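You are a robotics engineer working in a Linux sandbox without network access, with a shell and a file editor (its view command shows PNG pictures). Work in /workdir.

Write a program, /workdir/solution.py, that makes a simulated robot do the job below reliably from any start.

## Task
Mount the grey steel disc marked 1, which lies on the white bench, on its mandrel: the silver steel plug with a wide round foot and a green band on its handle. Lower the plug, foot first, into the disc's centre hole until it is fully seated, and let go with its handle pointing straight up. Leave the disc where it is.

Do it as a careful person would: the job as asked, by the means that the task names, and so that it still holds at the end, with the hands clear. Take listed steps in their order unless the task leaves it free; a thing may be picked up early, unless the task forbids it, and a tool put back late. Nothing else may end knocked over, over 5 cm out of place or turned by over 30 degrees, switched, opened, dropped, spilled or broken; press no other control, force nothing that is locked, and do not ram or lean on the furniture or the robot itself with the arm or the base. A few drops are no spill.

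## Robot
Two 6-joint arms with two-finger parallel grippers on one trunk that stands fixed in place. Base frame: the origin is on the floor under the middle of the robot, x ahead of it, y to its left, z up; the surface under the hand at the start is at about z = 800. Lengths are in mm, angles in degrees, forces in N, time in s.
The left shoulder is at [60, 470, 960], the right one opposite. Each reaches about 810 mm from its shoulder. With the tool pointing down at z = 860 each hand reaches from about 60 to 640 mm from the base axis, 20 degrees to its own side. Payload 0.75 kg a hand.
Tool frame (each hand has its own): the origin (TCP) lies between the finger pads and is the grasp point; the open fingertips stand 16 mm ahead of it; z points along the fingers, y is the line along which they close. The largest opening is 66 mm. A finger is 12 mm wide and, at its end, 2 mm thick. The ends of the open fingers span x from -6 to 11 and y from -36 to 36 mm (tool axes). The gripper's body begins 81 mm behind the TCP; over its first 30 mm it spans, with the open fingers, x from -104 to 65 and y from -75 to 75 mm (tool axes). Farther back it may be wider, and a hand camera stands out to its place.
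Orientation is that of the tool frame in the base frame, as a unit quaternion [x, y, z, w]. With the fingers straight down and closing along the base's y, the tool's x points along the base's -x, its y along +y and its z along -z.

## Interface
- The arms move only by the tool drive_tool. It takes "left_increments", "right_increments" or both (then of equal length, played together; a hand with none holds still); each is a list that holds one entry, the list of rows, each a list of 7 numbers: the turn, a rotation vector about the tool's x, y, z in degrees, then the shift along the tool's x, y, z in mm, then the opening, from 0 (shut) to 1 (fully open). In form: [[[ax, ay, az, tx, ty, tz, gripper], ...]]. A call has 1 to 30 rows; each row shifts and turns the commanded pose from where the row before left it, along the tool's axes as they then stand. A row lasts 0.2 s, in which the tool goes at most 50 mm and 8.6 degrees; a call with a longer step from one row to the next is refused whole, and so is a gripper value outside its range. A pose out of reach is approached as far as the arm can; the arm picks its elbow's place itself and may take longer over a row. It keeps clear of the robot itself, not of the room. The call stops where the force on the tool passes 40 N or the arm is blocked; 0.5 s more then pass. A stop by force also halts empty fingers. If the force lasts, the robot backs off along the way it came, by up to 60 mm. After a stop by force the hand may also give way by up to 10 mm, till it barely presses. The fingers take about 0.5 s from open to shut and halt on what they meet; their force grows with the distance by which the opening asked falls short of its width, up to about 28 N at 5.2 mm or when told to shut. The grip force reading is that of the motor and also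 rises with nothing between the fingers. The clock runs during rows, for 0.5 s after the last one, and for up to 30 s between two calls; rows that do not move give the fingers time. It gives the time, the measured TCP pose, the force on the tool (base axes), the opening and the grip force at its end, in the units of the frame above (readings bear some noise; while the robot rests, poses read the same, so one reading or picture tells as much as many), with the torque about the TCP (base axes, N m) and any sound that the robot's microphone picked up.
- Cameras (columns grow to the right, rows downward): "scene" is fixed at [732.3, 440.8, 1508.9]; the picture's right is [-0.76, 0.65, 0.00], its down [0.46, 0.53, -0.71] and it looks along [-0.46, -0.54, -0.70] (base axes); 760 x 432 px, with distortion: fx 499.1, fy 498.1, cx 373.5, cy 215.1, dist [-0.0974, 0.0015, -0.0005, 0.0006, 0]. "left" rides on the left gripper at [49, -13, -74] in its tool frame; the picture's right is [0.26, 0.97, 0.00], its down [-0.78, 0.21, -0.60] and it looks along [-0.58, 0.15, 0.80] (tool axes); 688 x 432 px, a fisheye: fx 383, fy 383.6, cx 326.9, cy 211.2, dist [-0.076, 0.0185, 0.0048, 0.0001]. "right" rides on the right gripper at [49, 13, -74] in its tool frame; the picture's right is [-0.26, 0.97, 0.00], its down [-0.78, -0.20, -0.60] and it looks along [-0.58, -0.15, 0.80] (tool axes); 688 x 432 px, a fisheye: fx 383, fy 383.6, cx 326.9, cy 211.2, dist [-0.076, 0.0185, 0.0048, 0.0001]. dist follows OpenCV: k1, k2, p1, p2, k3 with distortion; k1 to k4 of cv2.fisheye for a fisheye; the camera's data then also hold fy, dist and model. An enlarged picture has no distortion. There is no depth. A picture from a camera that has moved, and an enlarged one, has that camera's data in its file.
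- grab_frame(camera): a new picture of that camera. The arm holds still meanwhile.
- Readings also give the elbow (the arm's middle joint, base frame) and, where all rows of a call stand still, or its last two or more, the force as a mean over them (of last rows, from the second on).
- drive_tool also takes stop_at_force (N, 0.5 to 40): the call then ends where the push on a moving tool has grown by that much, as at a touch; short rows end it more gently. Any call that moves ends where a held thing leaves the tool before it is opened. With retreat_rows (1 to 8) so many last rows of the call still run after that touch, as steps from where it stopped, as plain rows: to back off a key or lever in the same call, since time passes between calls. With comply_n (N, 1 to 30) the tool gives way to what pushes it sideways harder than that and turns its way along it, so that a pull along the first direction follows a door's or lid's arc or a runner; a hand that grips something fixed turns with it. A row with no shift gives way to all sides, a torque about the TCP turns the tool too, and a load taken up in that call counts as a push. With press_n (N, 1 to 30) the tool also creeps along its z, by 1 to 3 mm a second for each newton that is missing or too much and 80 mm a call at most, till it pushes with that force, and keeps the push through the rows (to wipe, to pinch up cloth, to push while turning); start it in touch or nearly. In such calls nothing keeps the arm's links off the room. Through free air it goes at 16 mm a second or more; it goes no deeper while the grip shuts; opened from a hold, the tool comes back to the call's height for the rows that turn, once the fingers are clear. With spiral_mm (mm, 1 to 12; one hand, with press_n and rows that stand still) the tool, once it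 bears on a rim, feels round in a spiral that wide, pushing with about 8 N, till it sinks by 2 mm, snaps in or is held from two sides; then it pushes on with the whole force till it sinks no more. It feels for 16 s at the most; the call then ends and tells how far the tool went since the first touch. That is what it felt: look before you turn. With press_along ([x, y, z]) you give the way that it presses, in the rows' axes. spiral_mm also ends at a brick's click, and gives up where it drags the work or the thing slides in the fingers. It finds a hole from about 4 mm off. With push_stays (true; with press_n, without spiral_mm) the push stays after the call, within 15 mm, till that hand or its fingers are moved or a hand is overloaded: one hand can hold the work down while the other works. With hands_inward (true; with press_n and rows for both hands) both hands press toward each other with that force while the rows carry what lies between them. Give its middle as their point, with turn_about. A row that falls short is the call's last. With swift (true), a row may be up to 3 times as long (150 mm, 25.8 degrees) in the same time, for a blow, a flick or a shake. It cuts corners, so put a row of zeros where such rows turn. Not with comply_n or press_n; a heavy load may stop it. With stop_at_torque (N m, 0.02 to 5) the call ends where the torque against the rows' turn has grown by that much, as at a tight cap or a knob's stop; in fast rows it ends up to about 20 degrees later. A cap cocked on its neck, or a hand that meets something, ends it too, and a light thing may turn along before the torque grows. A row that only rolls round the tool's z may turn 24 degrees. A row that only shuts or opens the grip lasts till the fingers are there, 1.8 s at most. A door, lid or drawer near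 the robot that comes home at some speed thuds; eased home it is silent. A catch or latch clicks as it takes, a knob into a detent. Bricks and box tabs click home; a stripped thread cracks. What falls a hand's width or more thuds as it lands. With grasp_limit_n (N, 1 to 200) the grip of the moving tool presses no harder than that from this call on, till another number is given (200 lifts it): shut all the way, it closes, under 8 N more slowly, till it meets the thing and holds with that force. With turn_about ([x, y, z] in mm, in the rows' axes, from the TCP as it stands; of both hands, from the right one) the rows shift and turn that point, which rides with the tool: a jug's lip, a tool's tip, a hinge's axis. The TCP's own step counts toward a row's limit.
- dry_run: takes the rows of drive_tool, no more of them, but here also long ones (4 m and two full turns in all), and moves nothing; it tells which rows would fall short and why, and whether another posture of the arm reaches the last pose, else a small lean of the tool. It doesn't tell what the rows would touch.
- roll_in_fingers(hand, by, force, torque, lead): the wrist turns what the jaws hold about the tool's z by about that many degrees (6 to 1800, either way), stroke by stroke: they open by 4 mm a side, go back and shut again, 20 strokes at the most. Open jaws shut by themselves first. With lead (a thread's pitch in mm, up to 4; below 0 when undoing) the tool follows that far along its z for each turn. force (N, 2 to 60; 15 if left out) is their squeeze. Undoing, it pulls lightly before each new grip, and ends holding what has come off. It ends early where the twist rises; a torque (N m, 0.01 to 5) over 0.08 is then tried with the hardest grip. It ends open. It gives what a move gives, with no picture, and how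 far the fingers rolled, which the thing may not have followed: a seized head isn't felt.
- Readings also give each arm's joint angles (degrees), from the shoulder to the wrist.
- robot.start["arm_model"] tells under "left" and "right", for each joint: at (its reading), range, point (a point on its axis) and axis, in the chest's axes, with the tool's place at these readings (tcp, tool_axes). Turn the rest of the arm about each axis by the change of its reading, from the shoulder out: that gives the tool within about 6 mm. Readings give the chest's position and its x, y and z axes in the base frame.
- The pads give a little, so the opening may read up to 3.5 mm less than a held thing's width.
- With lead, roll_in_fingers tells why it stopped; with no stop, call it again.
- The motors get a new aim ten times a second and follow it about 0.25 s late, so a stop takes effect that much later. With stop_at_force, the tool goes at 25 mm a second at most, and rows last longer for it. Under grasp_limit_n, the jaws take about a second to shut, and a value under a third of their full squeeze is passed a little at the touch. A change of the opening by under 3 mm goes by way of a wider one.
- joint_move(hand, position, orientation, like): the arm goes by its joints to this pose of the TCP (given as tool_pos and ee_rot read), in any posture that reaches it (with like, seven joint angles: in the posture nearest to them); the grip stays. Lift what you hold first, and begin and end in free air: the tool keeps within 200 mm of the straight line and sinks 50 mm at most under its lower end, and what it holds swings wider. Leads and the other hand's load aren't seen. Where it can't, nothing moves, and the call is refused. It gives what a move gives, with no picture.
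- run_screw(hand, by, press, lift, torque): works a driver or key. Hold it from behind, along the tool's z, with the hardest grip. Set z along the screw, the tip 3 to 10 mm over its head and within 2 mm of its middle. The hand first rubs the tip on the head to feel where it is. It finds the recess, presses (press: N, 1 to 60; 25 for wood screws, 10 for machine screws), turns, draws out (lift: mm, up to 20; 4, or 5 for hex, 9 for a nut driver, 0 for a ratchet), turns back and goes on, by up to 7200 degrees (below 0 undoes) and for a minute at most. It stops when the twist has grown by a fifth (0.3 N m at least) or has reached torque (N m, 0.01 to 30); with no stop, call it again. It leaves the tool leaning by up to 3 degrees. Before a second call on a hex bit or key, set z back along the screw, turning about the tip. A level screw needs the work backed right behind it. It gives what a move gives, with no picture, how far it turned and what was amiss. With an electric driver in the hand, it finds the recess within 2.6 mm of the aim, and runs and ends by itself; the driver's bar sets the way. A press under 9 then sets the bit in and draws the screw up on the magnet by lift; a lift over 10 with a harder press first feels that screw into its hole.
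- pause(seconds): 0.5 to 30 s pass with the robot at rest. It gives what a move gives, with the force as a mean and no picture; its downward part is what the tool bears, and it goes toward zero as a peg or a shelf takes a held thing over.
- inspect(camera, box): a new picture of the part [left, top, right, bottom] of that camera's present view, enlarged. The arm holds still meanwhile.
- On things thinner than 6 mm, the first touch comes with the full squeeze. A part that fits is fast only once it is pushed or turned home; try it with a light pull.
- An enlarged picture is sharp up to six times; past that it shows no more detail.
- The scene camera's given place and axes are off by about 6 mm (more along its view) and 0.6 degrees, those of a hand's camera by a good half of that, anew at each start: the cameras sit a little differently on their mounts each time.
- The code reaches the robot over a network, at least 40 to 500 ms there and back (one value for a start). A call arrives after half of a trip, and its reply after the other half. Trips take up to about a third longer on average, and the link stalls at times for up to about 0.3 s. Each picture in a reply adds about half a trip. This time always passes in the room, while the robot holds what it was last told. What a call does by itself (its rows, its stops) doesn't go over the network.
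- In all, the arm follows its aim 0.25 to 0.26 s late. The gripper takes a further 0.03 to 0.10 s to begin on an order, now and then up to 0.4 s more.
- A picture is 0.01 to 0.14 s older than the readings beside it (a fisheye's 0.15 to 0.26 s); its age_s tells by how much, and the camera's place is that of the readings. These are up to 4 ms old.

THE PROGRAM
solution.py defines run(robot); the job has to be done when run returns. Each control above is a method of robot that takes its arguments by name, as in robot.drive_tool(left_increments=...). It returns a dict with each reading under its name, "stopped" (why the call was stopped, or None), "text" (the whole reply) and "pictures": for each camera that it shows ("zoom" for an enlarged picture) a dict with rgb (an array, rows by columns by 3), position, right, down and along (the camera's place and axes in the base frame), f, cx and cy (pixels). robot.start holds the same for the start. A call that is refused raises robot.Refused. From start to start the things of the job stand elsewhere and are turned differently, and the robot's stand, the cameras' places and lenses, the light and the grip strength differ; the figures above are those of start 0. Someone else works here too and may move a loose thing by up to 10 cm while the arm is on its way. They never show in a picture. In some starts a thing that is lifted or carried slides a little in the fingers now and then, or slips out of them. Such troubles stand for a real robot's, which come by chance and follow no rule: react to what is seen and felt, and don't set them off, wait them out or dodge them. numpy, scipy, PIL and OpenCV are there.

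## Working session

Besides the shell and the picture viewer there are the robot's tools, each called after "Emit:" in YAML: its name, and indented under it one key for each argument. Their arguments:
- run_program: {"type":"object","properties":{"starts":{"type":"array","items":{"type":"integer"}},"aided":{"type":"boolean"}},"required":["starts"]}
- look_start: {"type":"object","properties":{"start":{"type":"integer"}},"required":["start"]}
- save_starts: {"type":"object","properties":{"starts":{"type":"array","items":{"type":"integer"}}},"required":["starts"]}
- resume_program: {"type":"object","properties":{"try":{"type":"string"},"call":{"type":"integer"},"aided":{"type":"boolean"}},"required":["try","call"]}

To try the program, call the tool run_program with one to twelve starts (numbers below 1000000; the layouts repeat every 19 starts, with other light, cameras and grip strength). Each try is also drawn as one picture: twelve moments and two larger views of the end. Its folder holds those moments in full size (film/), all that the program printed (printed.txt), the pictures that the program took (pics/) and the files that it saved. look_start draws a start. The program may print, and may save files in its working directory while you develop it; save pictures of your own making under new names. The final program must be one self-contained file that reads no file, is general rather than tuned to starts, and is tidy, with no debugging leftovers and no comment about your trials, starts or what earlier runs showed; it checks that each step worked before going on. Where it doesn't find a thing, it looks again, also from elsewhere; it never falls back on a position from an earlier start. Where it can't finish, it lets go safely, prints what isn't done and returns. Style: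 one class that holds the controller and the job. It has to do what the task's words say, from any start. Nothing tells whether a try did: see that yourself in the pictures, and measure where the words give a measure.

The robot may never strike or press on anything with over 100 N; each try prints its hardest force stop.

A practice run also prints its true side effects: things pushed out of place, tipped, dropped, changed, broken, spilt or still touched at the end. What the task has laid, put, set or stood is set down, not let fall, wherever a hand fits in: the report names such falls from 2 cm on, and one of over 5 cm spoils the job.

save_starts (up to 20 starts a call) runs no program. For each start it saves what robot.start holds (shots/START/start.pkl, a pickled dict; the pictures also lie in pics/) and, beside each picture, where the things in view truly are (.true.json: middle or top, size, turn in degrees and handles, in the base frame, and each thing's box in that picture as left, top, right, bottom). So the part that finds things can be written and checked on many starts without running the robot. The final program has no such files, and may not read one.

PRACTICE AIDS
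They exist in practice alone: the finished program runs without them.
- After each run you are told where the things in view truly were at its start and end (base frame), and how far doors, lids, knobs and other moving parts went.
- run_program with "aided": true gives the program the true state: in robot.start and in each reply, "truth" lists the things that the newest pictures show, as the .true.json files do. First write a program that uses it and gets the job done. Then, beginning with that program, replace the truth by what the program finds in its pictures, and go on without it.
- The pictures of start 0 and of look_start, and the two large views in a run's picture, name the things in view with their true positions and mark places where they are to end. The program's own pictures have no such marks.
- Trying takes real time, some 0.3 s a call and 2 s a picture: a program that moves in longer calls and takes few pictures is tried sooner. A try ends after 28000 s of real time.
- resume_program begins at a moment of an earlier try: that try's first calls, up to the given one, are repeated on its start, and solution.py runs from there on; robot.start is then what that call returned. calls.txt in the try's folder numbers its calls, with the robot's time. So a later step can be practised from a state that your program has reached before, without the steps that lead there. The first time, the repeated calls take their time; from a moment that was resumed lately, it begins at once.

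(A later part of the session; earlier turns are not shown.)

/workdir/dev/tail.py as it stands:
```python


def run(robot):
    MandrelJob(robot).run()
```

```bash
cd /workdir; ls; ls dev runs; cat dev/build.sh; cat dev/head.py; cat dev/motion.py
```

```text
dev
pics
runs
shots
solution.py
start0
dev:
an.py
base1.py
build.sh
debug.py
exp1.py
geo.py
geo2.py
head.py
job.py
kin.py
mont.py
motion.py
tail.py
vision.py
vt.py

runs:
002_start1
003_start1
004_start2
005_start2
005_start6
#!/bin/bash
cd /workdir/dev
cat head.py motion.py vision.py job.py > /workdir/solution.py
if [ "$1" = final ]; then cat tail.py >> /workdir/solution.py; else cat debug.py $@ >> /workdir/solution.py; fi
python3 -c "compile(open('/workdir/solution.py').read(),'s','exec')"
"""Seats the plug with the green band in the centre hole of the disc marked 1.

Both parts are found by fitting their outlines to the edges in camera pictures. A pose of
either part is (base, axis): the middle of its underside and its unit axis, so that the plug
is seated when the two poses agree. Lengths are in mm and angles in degrees.
"""
import cv2
import numpy as np
from scipy.spatial.transform import Rotation


class MandrelJob:
    """The controller of the two arms, their cameras, and the job done with them."""

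    UP = np.array([0.0, 0.0, 1.0])
    BENCH_Z = 800.0
    WORK_AREA = ((200.0, 850.0), (-620.0, 680.0))

    DISC_RADIUS, DISC_HEIGHT, HOLE_RADIUS, CHAMFER = 96.5, 18.0, 27.2, 1.0
    # The plug's cylinders: from height, to height, radius.
    FOOT = (1.7, 21.7, 27.0)
    HANDLE = (35.7, 113.0, 12.0)
    BAND = (95.0, 105.0, 12.27)
    BAND_MIDDLE = 100.0

    HANDS = ("left", "right")
    JOINTS = [0, 1, 3, 4, 5, 6]
    ROW_TIME = 0.2
    OPENING = 66.0
    # How far a joint's command leads the joint after turning down (first row) and up (second).
    FRICTION_LEAD = np.array([[-0.2, -2.0, -0.55, -0.3, -0.45, -0.25], [0.2, 0.65, 0.6, 0.3, 0.45, 0.25]])
    # How far the plug's weight drags each joint, for each metre of its lever.
    PLUG_SAG = np.array([0.0, 2.7, 0.5, 0.5, 0.5, 0.5])
    EASY_STRETCH, MOST_STRETCH = 0.935, 0.985
    TRAVEL_Z = 980.0
    LEAST_TILT, MOST_SEATING_TILT = 15, 25

    def __init__(self, robot):
        self.robot = robot
        self.now = dict(robot.start)
        self.arms = {hand: self.arm_model(hand) for hand in self.HANDS}
        self.command = {hand: self.read_pose(hand) for hand in self.HANDS}
        self.opening = {hand: 1.0 for hand in self.HANDS}
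        self.lead = {hand: self.FRICTION_LEAD.copy() for hand in self.HANDS}
        # What the cameras have shown of the error in each hand's readings.
        self.twist = {hand: np.eye(3) for hand in self.HANDS}
        self.rise = {hand: 0.0 for hand in self.HANDS}
        self.disc = None
        self.plug = None
        self.holder = None
        self.hold = None

    # ---------------------------------------------------------------- arms

    def arm_model(self, hand):
        model = self.robot.start["arm_model"][hand]
        chest, axes = np.array(self.now["chest position"]), np.array(self.now["chest axes"])
        points = chest + np.array(model["point"])[self.JOINTS] @ axes
        tcp = chest + np.array(model["tcp"]) @ axes
        return {"at": np.array(model["at"])[self.JOINTS],
                "range": np.array(model["range"])[self.JOINTS],
                "points": points,
                "axes": self.unit(np.array(model["axis"])[self.JOINTS] @ axes),
                "tcp": tcp,
                "tool": Rotation.from_matrix((np.array(model["tool_axes"]) @ axes).T).as_matrix(),
                "shoulder": points[1],
                "length": np.linalg.norm(points[2] - points[1]) + np.linalg.norm(points[4] - points[2]),
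                "hand length": np.linalg.norm(tcp - points[4])}

    def forward(self, hand, joints):
        """The tool's position and axes at these joint angles, and its Jacobian for a degree."""
        arm = self.arms[hand]
        turn, shift, axes, points = np.eye(3), np.zeros(3), [], []
        for axis, point, change in zip(arm["axes"], arm["points"], np.radians(joints - arm["at"])):
            axes.append(turn @ axis)
            points.append(turn @ point + shift)
            turn = turn @ cv2.Rodrigues(axis * change)[0]
            shift = points[-1] - turn @ point
        tcp, axes = turn @ arm["tcp"] + shift, np.array(axes)
        jacobian = np.hstack([np.cross(axes, tcp - points), arm["hand length"] * axes]).T
        return tcp, turn @ arm["tool"], np.radians(jacobian)

    def inverse(self, hand, position, axes, joints):
        """The joint angles near the given ones that come closest to a pose."""
        low, high = self.arms[hand]["range"].T
        low = np.maximum(low, [-180, -180, 18, -180, -180, -180])
        for _ in range(60):
            tcp, tool, jacobian = self.forward(hand, joints)
            turn = Rotation.from_matrix(axes @ tool.T).as_rotvec()
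            error = np.concatenate([position - tcp, self.arms[hand]["hand length"] * turn])
            step = np.linalg.solve(jacobian.T @ jacobian + 0.02 * np.eye(6), jacobian.T @ error)
            joints = np.clip(joints + step * 10 / max(10, np.abs(step).max()), low, high)
            if np.abs(error).max() < 0.05:
                break
        return joints

    def read_pose(self, hand):
        return (np.array(self.now[hand + "_tool_pos"]),
                Rotation.from_quat(self.now[hand + "_ee_rot"]).as_matrix())

    def read_joints(self, hand):
        return self.inverse(hand, *self.read_pose(hand), np.array(self.now[hand + "_joint angles"])[self.JOINTS])

    def pose(self, hand):
        """The tool's pose, corrected by what its camera has shown."""
        position, axes = self.read_pose(hand)
        return position + self.rise[hand] * self.UP, axes @ self.twist[hand]

    def call(self, control, **arguments):
        try:
            reply = getattr(self.robot, control)(**arguments)
        except self.robot.Refused as refusal:
            raise RuntimeError(f"{control} was refused: {refusal}") from None
        self.now.update({name: value for name, value in reply.items() if name.startswith(self.HANDS)})
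        return reply

    def drive(self, hand, poses):
        """Commands the poses, one a row."""
        rows, after = [], []
        position, axes = self.command[hand]
        for goal, goal_axes in poses:
            turn = Rotation.from_matrix(axes.T @ goal_axes).as_rotvec(degrees=True)
            parts = int(max(np.linalg.norm(goal - position) / 48, np.linalg.norm(turn) / 8.4)) + 1
            shift = (goal - position) / parts
            for _ in range(parts):
                rows.append([*map(float, turn / parts), *map(float, shift @ axes), self.opening[hand]])
                position, axes = position + shift, axes @ self.rotation(turn / parts)
                after.append((position, axes))
        for first in range(0, len(rows), 30):
            reply = self.call("drive_tool", **{hand + "_increments": [rows[first:first + 30]]})
            self.command[hand] = after[first:first + 30][-1]
            if reply["stopped"]:
                self.command[hand] = self.read_pose(hand)
                raise RuntimeError(reply["stopped"])

    def sag(self, hand, joints):
        """The extra lead that each joint needs to bear the plug."""
        if hand != self.holder:
            return np.zeros(6)
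        return self.PLUG_SAG * np.degrees(self.forward(hand, joints)[2][2]) / 1000

    def move(self, hand, position, axes, speed=180.0, touching=False):
        """Moves the tool in a straight line and returns how far from the goal it came to rest.

        Each joint's command leads it by the amount that its friction takes in the direction
        it turns; the amounts are learnt from the moves through free air.
        """
        start, start_axes = self.pose(hand)
        turn = Rotation.from_matrix(start_axes.T @ axes).as_rotvec(degrees=True)
        count = int(max(np.linalg.norm(position - start) / speed, np.linalg.norm(turn) / 30) / self.ROW_TIME) + 1
        shares = np.linspace(0, 1, count + 1)[1:]
        if count > 2:
            shares = np.array([0.3 / count, *shares[:-1], 1 - 0.3 / count, 1])
        first = joints = turned_at = self.read_joints(hand)
        lead = self.inverse(hand, *self.command[hand], joints) - joints
        ways, runs, poses = np.zeros(6), np.zeros(6), []
        for share in [*shares, 1, 1]:
            joints = self.inverse(hand, start + share * (position - start) - self.rise[hand] * self.UP,
                                  start_axes @ self.rotation(share * turn) @ self.twist[hand].T, joints)
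            change = np.where(np.abs(joints - turned_at) > 0.05, joints - turned_at, 0)
            runs = np.where(change * ways < 0, 0, runs) + np.abs(change)
            ways, turned_at = np.where(change != 0, np.sign(change), ways), turned_at + change
            wanted = np.where(ways > 0, self.lead[hand][1], self.lead[hand][0]) + self.sag(hand, joints)
            lead = lead + np.clip(np.where(ways != 0, wanted - lead, 0), -2, 2)
            poses.append(self.forward(hand, joints + lead)[:2])
        self.drive(hand, poses)
        if not touching:
            self.learn_lead(hand, first, joints, ways, runs)
        return self.pose(hand)[0] - position

    def learn_lead(self, hand, first, goal, ways, runs):
        """Adjusts each joint's lead by what it fell short in a move through free air."""
        reached, lead = self.read_joints(hand), self.lead[hand]
        usual = np.diff(self.FRICTION_LEAD, axis=0)[0]
        for k in np.nonzero(ways)[0]:
            side, short = int(ways[k] > 0), goal[k] - reached[k]
            if runs[k] > 2:
                lead[side, k] += short
                lead[1 - side, k] += 0.5 * short
            elif abs(short) > 0.04:
                lead[side, k] += short * (0.7 if abs(reached[k] - first[k]) > 0.08 else 1.0)
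            width = np.clip(lead[1, k] - lead[0, k], 0.4 * usual[k], 2 * usual[k])
            lead[1 - side, k] = lead[side, k] - ways[k] * width

    def settle(self, hand, position, axes, speed=180.0, within=2.0):
        """Moves to a pose and corrects until the readings agree with it."""
        for _ in range(3):
            if np.linalg.norm(self.move(hand, position, axes, speed)) < within:
                break

    def grip(self, hand, opening):
        self.opening[hand] = opening
        self.drive(hand, [self.command[hand]] * 5)

    def bearing(self, hand, point):
        """The level direction from the shoulder to a point."""
        return self.unit((point - self.arms[hand]["shoulder"]) * [1, 1, 0])

    def leaning(self, hand, point, tilt):
        """Tool axes with the fingers down and leant outward by the tilt, the camera behind them."""
        out = self.bearing(hand, point)
        side = np.cross(self.UP, out)
        return self.rotation(-tilt * side) @ np.column_stack([-out, side, -self.UP])

    def stretch(self, hand, position, axes):
        """The share of the arm's length that a pose takes."""
        arm = self.arms[hand]
        return np.linalg.norm(position - arm["hand length"] * axes[:, 2] - arm["shoulder"]) / arm["length"]

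    def tilt_for(self, hand, base):
        """The least tilt of the tool with which the hand lifts a plug standing there, or None."""
        tilts = np.arange(self.LEAST_TILT, 71, 5)
        lifted = base + 100 * self.UP
        stretches = np.array([self.stretch(hand, lifted, self.leaning(hand, base, tilt)) for tilt in tilts])
        if stretches.min() > self.MOST_STRETCH:
            return None
        return int(tilts[np.argmax(stretches <= max(self.EASY_STRETCH, stretches.min()))])

    def nearer_hand(self, point):
        return min(self.HANDS, key=lambda hand: np.linalg.norm(point - self.arms[hand]["shoulder"]))

    def withdraw(self, hand):
        """Draws the empty hand back along its fingers and up to the height for travelling."""
        position, axes = self.pose(hand)
        if position[2] < self.TRAVEL_Z - 25:
            self.move(hand, position - 60 * axes[:, 2], axes, 100)
            position = self.pose(hand)[0] - 20 * self.bearing(hand, position)
            self.move(hand, np.array([*position[:2], max(position[2], self.TRAVEL_Z)]), axes)

    def park(self, hand):
        """Brings the empty hand to its own side, clear of the work."""
        shoulder = self.arms[hand]["shoulder"]
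        place = shoulder + [240, -80 * np.sign(shoulder[1]), 110]
        if np.linalg.norm(self.pose(hand)[0] - place) > 40:
            self.withdraw(hand)
            self.move(hand, place, self.leaning(hand, place, 0), 220)

    def travel(self, hand, position, axes):
        """Brings the empty, open hand to a pose above the work, the other hand out of its way."""
        self.park(self.HANDS[hand == "left"])
        self.withdraw(hand)
        self.opening[hand] = 1.0
        self.move(hand, position, axes, 220)
```

```bash
cd /workdir; cat dev/vision.py
```

```text
    # ---------------------------------------------------------------- geometry

    @staticmethod
    def unit(v):
        return v / np.maximum(np.linalg.norm(v, axis=-1, keepdims=True), 1e-9)

    @staticmethod
    def angle(a, b):
        return np.degrees(np.arctan2(np.linalg.norm(np.cross(a, b), axis=-1), np.sum(a * b, -1)))

    @staticmethod
    def rotation(vector):
        return Rotation.from_rotvec(vector, degrees=True).as_matrix()

    def swing(self, a, b):
        """The smallest rotation that takes the direction a to b."""
        return self.rotation(self.unit(np.cross(a, b)) * self.angle(a, b))

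    def across(self, axis):
        """Two unit vectors square to the axis and to each other."""
        first = self.unit(np.cross(np.eye(3)[np.argmin(np.abs(axis))], axis))
        return first, np.cross(axis, first)

    def cone(self, axis, half_angle, step):
        """Evenly spread directions within half_angle of the axis."""
        count = int(4 * np.pi * np.sin(np.radians(half_angle) / 2) ** 2 / np.radians(step) ** 2) + 1
        k = np.arange(count)[:, None]
        high = 1 - (1 - np.cos(np.radians(half_angle))) * k / count
        around = k * np.pi * (3 - np.sqrt(5))
        first, second = self.across(axis)
        return high * axis + np.sqrt(1 - high ** 2) * (np.cos(around) * first + np.sin(around) * second)

    # ---------------------------------------------------------------- cameras

    @staticmethod
    def distort(view, x, y, z):
        """Picture coordinates, in focal lengths, of points given in the camera's axes."""
        if view.get("model") == "fisheye":
            radius = np.hypot(x, y) + 1e-9
            off = np.arctan2(radius, z)
            scale = off * np.polyval([*view["dist"][3::-1], 1], off * off) / radius
            return x * scale, y * scale
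        a, b = x / np.maximum(z, 1e-6), y / np.maximum(z, 1e-6)
        if view.get("dist") is None:
            return a, b
        k1, k2, p1, p2, k3 = view["dist"]
        rr = np.minimum(a * a + b * b, 1.5)
        scale = 1 + rr * (k1 + rr * (k2 + rr * k3))
        return (a * scale + 2 * p1 * a * b + p2 * (rr + 2 * a * a),
                b * scale + 2 * p2 * a * b + p1 * (rr + 2 * b * b))

    def project(self, view, points):
        local = (points - view["position"]) @ view["axes"]
        a, b = self.distort(view, local[..., 0], local[..., 1], local[..., 2])
        return np.stack([view["cx"] + view["f"] * a, view["cy"] + view.get("fy", view["f"]) * b], -1)

    def rays(self, view, pixels):
        wanted = (pixels - [view["cx"], view["cy"]]) / [view["f"], view.get("fy", view["f"])]
        guess = wanted.copy()
        for _ in range(20):
            radius = np.linalg.norm(guess, axis=-1, keepdims=True) + 1e-9
            if view.get("model") == "fisheye":
                local = np.concatenate([guess * np.sin(radius) / radius, np.cos(radius)], -1)
            else:
                local = np.concatenate([guess, np.ones_like(radius)], -1)
            guess += wanted - np.stack(self.distort(view, *np.moveaxis(local, -1, 0)), -1)
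        return self.unit(local @ view["axes"].T)

    def make_view(self, picture, position, axes, fingers=()):
        """A picture with its camera's pose, its usable part and its sharp edges.

        An edge is kept as strength times (cos, sin) of twice its normal's angle, so that it
        counts for a model edge of the same direction and against one that crosses it.
        """
        view = dict(picture, position=position, axes=axes)
        rgb = picture["rgb"].astype(np.float32)
        usable = np.zeros(rgb.shape[:2], np.uint8)
        usable[3:-3, 3:-3] = 1
        for corners in fingers:
            pixels = np.clip(self.project(view, corners), -5000, 5000)
            cv2.fillConvexPoly(usable, cv2.convexHull(np.round(pixels).astype(np.int32)), 0)
        fine = cv2.GaussianBlur(rgb, (0, 0), 1.1)
        broad = cv2.GaussianBlur(rgb, (0, 0), 3.5)
        gx, gy, bx, by = (cv2.Sobel(image, cv2.CV_32F, dx, 1 - dx) / 8
                          for image in (fine, broad) for dx in (1, 0))
        size = np.sqrt((gx * gx + gy * gy).mean(2)) + 1e-6
        sharp = np.clip((gx * (gx - bx) + gy * (gy - by)).mean(2) / size, 0, size)
        strength = sharp / (sharp + max(0.8, 3.0 * np.median(size)))
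        doubled = np.dstack([(gx * gx - gy * gy).mean(2), (2 * gx * gy).mean(2)]) / size[..., None] ** 2
        view.update(image=fine, usable=usable, edges=doubled * (strength * usable)[..., None])
        return view

    @staticmethod
    def sample(image, pixels):
        """The image's values at an array of pixels with two leading axes; zero outside."""
        pixels = np.clip(pixels, -9, 9000).astype(np.float32)
        return cv2.remap(image, pixels[..., 0], pixels[..., 1], cv2.INTER_LINEAR)

    # ---------------------------------------------------------------- outlines

    def behind_plug(self, points, eye, base, axis, margin):
        """Which points the plug, grown by the margin, hides from the eye."""
        start, way = points - base, eye - points
        start_h, way_h = np.sum(start * axis, -1), np.sum(way * axis, -1)
        a = np.sum(way * way, -1) - way_h ** 2 + 1e-9
        b = np.sum(start * way, -1) - start_h * way_h
        c = np.sum(start * start, -1) - start_h ** 2
        way_h = np.where(np.abs(way_h) < 1e-6, 1e-6, way_h)
        hidden = False
        for low, high, radius in (self.FOOT, self.HANDLE):
            root = np.sqrt(np.maximum(b * b - a * (c - (radius + margin) ** 2), 0))
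            ends = (low - margin - start_h) / way_h, (high + margin - start_h) / way_h
            enters = np.maximum(np.maximum((-b - root) / a, np.minimum(*ends)), 0)
            hidden = hidden | (enters < np.minimum((-b + root) / a, np.maximum(*ends)))
        return hidden

    def plug_outline(self, base, axis, eye, above=0.0):
        """Points, tangents and visibility of the plug's edges higher than a given height.

        base and axis may hold many poses, one a row.
        """
        table = [(height, radius, around, 0)
                 for height, radius, count in ((self.FOOT[0], self.FOOT[2], 36),
                                               (self.FOOT[1], self.FOOT[2], 72),
                                               (self.HANDLE[0], self.HANDLE[2], 16),
                                               (self.BAND[0], self.BAND[2], 40),
                                               (self.BAND[1], self.BAND[2], 40))
                 for around in np.linspace(-np.pi, np.pi, count, endpoint=False)]
        table += [(height, radius, 0, side)
                  for (low, high, radius), count in ((self.FOOT, 6), (self.BAND, 4),
                                                     ((self.HANDLE[0], self.BAND[0], self.HANDLE[2]), 20))
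                  for height in np.linspace(low + 1.5, high - 1.5, count) for side in (-1, 1)]
        height, radius, around, side = np.array([row for row in table if row[0] > above]).T[..., None]
        base, axis = base[..., None, :], axis[..., None, :]
        front = eye - base
        front = front - axis * np.sum(front * axis, -1, keepdims=True)
        distance = np.linalg.norm(front, axis=-1, keepdims=True) + 1e-6
        front = front / distance
        left = np.cross(axis, front)
        around = around + side * np.arccos(np.minimum(radius / distance, 1))
        points = base + height * axis + radius * (np.cos(around) * front + np.sin(around) * left)
        tangents = np.where(side == 0, np.cos(around) * left - np.sin(around) * front, axis)
        seen = ~self.behind_plug(points, eye, base, axis, -0.15)
        on_band = (side == 0) & (radius == self.BAND[2])
        return points, tangents, seen & (~on_band | (np.cos(around) * distance > radius))[..., 0]

    def disc_outline(self, base, axis, eye, plug=None):
        """Points, tangents and visibility of the upper edges of the disc's rim and hole."""
        around = np.concatenate([np.linspace(0, 2 * np.pi, n, endpoint=False) for n in (200, 80)])[:, None]
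        radius = np.repeat([self.DISC_RADIUS, self.HOLE_RADIUS], (200, 80))[:, None]
        first, second = self.across(axis)
        outward = np.cos(around) * first + np.sin(around) * second
        points = base + (self.DISC_HEIGHT - self.CHAMFER) * axis + radius * outward
        wall = np.where(radius > self.HOLE_RADIUS, outward, -outward)
        averted = np.sum((wall + axis) * (eye - points), -1, keepdims=True) < 0
        points = points + averted * self.CHAMFER * (axis - wall)
        seen = np.ones(len(points), bool) if plug is None else ~self.behind_plug(points, eye, *plug, 1.5)
        return points, np.cross(axis, outward), seen

    # ---------------------------------------------------------------- fitting

    def trace(self, view, points, tangents, seen):
        """An outline's pixels, its normals in the picture, and where it can be seen."""
        pixels = self.project(view, points)
        along = self.unit(self.project(view, points + 0.1 * tangents) - pixels)
        usable = self.sample(view["usable"], pixels.reshape(-1, *pixels.shape[-2:])).reshape(seen.shape)
        return pixels, along[..., ::-1] * [-1, 1], seen & (usable > 0)

    def response(self, edges, pixels, normals):
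        found = self.sample(edges, pixels)
        nx, ny = normals[..., 0], normals[..., 1]
        return found[..., 0] * (nx * nx - ny * ny) + found[..., 1] * 2 * nx * ny

    def fit(self, view, outline, pose, reach, spread, pivot=0.0):
        """Draws a pose onto the picture's edges, looking up to reach mm to either side.

        spread tells how far the given pose is trusted: across its axis, along it, and in tilt
        about the point that lies pivot mm up the axis. Returns the pose and the number and
        share of its visible outline points that lie on an edge.
        """
        first, second = self.across(pose[1])
        centre = pose[0] + pivot * pose[1]
        shifts = np.array([first, second, pose[1]])
        prior = np.diag(1 / np.array([spread[0], spread[0], spread[1], spread[2], spread[2]]) ** 2)
        per_mm = view["f"] / np.linalg.norm(centre - view["position"])
        state, hits, share = np.zeros(5), 0, 0.0

        def placed():
            axis = self.rotation(state[3:] @ shifts[:2]) @ pose[1]
            return centre + state[:3] @ shifts - pivot * axis, axis

        for window in [*np.geomspace(max(reach * per_mm, 2.5), 2.5, 8), 2.5, 2.5]:
            points, tangents, seen = outline(*placed(), view["position"])
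            pixels, normals, seen = self.trace(view, points, tangents, seen)
            if seen.sum() < 12:
                return pose, 0, 0.0
            points, pixels, normals = points[seen], pixels[seen], normals[seen]
            offsets = np.linspace(-window, window, 2 * int(3 * window) + 1)
            line = pixels[:, None] + offsets[:, None] * normals[:, None]
            found = cv2.blur(self.response(view["edges"], line, normals[:, None]), (3, 1))
            peaks = (found[:, 1:-1] >= found[:, 2:]) & (found[:, 1:-1] > found[:, :-2])
            merit = peaks * found[:, 1:-1] * np.exp(-1.5 * (offsets[1:-1] / window) ** 2)
            best, rows = merit.argmax(1) + 1, np.arange(len(pixels))
            low, top, high = (found[rows, best + k] for k in (-1, 0, 1))
            finer = np.clip(0.5 * (high - low) / np.maximum(2 * top - low - high, 1e-6), -0.5, 0.5)
            gaps = offsets[best] + finer * (offsets[1] - offsets[0])
            trust = np.where(merit.max(1) > 0, np.clip(top, 0, 1), 0)
            arms = points - centre - state[:3] @ shifts
            motions = [*shifts, *(np.radians(np.cross(turn, arms)) for turn in shifts[:2])]
            slopes = np.array([np.sum((self.project(view, points + 0.05 * motion) - pixels) * normals, 1)
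                               for motion in motions]).T / 0.05
            step, tolerance = np.zeros(5), max(0.35 * window, 0.7)
            for _ in range(4):
                weights = trust / (1 + ((gaps - slopes @ step) / tolerance) ** 2) ** 2 / tolerance ** 2
                step = np.linalg.solve(slopes.T @ (slopes * weights[:, None]) + prior,
                                       slopes.T @ (gaps * weights) - prior @ state)
            state += step
            hits = int(np.sum((trust > 0.2) & (np.abs(gaps) < max(1.0, 0.3 * per_mm))))
            share = hits / len(pixels)
        return placed(), hits, share

    # ---------------------------------------------------------------- the plug in a picture

    def green_patches(self, view):
        """The rays through each patch that is as green as the band, largest patch first."""
        red, green, blue = np.moveaxis(view["rgb"].astype(np.float32), -1, 0)
        excess = cv2.GaussianBlur((green - np.maximum(red, blue)) / (green + 25), (0, 0), 0.7)
        count, labels, stats, _ = cv2.connectedComponentsWithStats(
            cv2.morphologyEx(np.uint8(excess > 0.05), cv2.MORPH_CLOSE, np.ones((3, 3))))
        patches = []
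        for label in 1 + np.argsort(-stats[1:, cv2.CC_STAT_AREA])[:8]:
            rows, columns = np.nonzero(labels == label)
            if len(rows) >= 6 and excess[rows, columns].max() > 0.11:
                pixels = np.column_stack([columns, rows])[::1 + len(rows) // 600]
                patches.append(self.rays(view, pixels.astype(float)))
        return patches

    def plug_at_patch(self, view, rays, axes, blur, above=0.0):
        """The plug whose band is this patch and whose axis is about one of the given ones."""
        eye, sight = view["position"], self.unit(rays.mean(0))
        axes = axes[np.abs(axes @ sight) < np.cos(np.radians(8))]
        if not len(axes):
            return None, 0, 0.0
        sideways = self.unit(np.cross(axes, sight))
        low, high = np.percentile(rays @ sideways.T, [0.5, 99.5], axis=0)[..., None]
        distance = 2 * self.BAND[2] / np.maximum(high - low, 1e-3)
        front = np.cross(axes, sideways)
        middles = eye + distance * self.unit(sight + sideways * (low + high) / 2)
        inward = np.pi / 4 * self.BAND[2] * front
        middles -= inward - sight * (inward @ sight)[:, None]
        bases = middles - self.BAND_MIDDLE * axes

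        def outline(base, axis, eye):
            return self.plug_outline(base, axis, eye, above)

        pixels, normals, seen = self.trace(view, *outline(bases, axes, eye))
        edges = cv2.GaussianBlur(view["edges"], (0, 0), blur * view["f"] / np.median(distance))
        scores = np.sum(self.response(edges, pixels, normals) * seen, 1)
        fits = []
        while len(fits) < 4 and np.isfinite(scores.max()):
            k = scores.argmax()
            slack = 4 + 0.03 * distance[k, 0]
            fits.append(self.fit(view, outline, (bases[k], axes[k]), 3 * blur, (slack, slack, 6),
                                 self.BAND_MIDDLE))
            scores[self.angle(axes, axes[k]) < 3 * blur] = -np.inf
        return max(fits, key=lambda found: found[1] * found[2])

    # ---------------------------------------------------------------- the disc in a picture

    def rings(self, view, xs, ys, height):
        """Places where a disc with its underside at this height may lie, likeliest first."""
        cell, rim = 2.0, self.DISC_RADIUS + 8
        gx, gy = np.meshgrid(np.arange(xs[0] - rim, xs[1] + rim, cell), np.arange(ys[0] - rim, ys[1] + rim, cell))
        level = np.dstack([gx, gy, np.full_like(gx, height + self.DISC_HEIGHT - self.CHAMFER)])
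        pixels = self.project(view, level)
        grey = cv2.GaussianBlur(np.log(self.sample(view["image"], pixels).mean(2) + 20), (0, 0), 1.0)
        usable = cv2.erode(self.sample(view["usable"], pixels), np.ones((5, 5)))
        slope = (cv2.Sobel(grey, cv2.CV_32F, 1, 0) + 1j * cv2.Sobel(grey, cv2.CV_32F, 0, 1)) * usable
        doubled = slope ** 2 / (np.abs(slope) ** 2 + 0.15 ** 2)
        steps = np.arange(-int(rim / cell), int(rim / cell) + 1) * cell
        offset = steps + 1j * steps[:, None]
        kernel = sum(weight * np.exp(-0.5 * ((np.abs(offset) - radius) / 2.5) ** 2) / radius
                     for radius, weight in ((self.DISC_RADIUS, 0.08), (self.HOLE_RADIUS, 0.03)))
        kernel = kernel * np.exp(2j * np.angle(offset))
        scores = sum(cv2.filter2D(np.float32(part(doubled)), -1, np.float32(part(kernel)),
                                  borderType=cv2.BORDER_CONSTANT) for part in (np.real, np.imag))
        scores[(gx < xs[0]) | (gx > xs[1]) | (gy < ys[0]) | (gy > ys[1])] = 0
        places = []
        while len(places) < 4 and scores.max() > 0.1:
            k = np.unravel_index(scores.argmax(), scores.shape)
            places.append(np.array([gx[k], gy[k], height]))
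            scores[np.hypot(gx - gx[k], gy - gy[k]) < 60] = 0
        return places

    def polar(self, view, disc, radii, count):
        """The disc's top unrolled: one row for each radius, count columns around."""
        first, second = self.across(disc[1])
        around = np.linspace(0, -2 * np.pi, count, endpoint=False)[:, None]
        outward = np.cos(around) * first + np.sin(around) * second
        pixels = self.project(view, disc[0] + self.DISC_HEIGHT * disc[1] + radii[:, None, None] * outward)
        return self.sample(view["image"], pixels), self.sample(view["usable"], pixels) > 0
```

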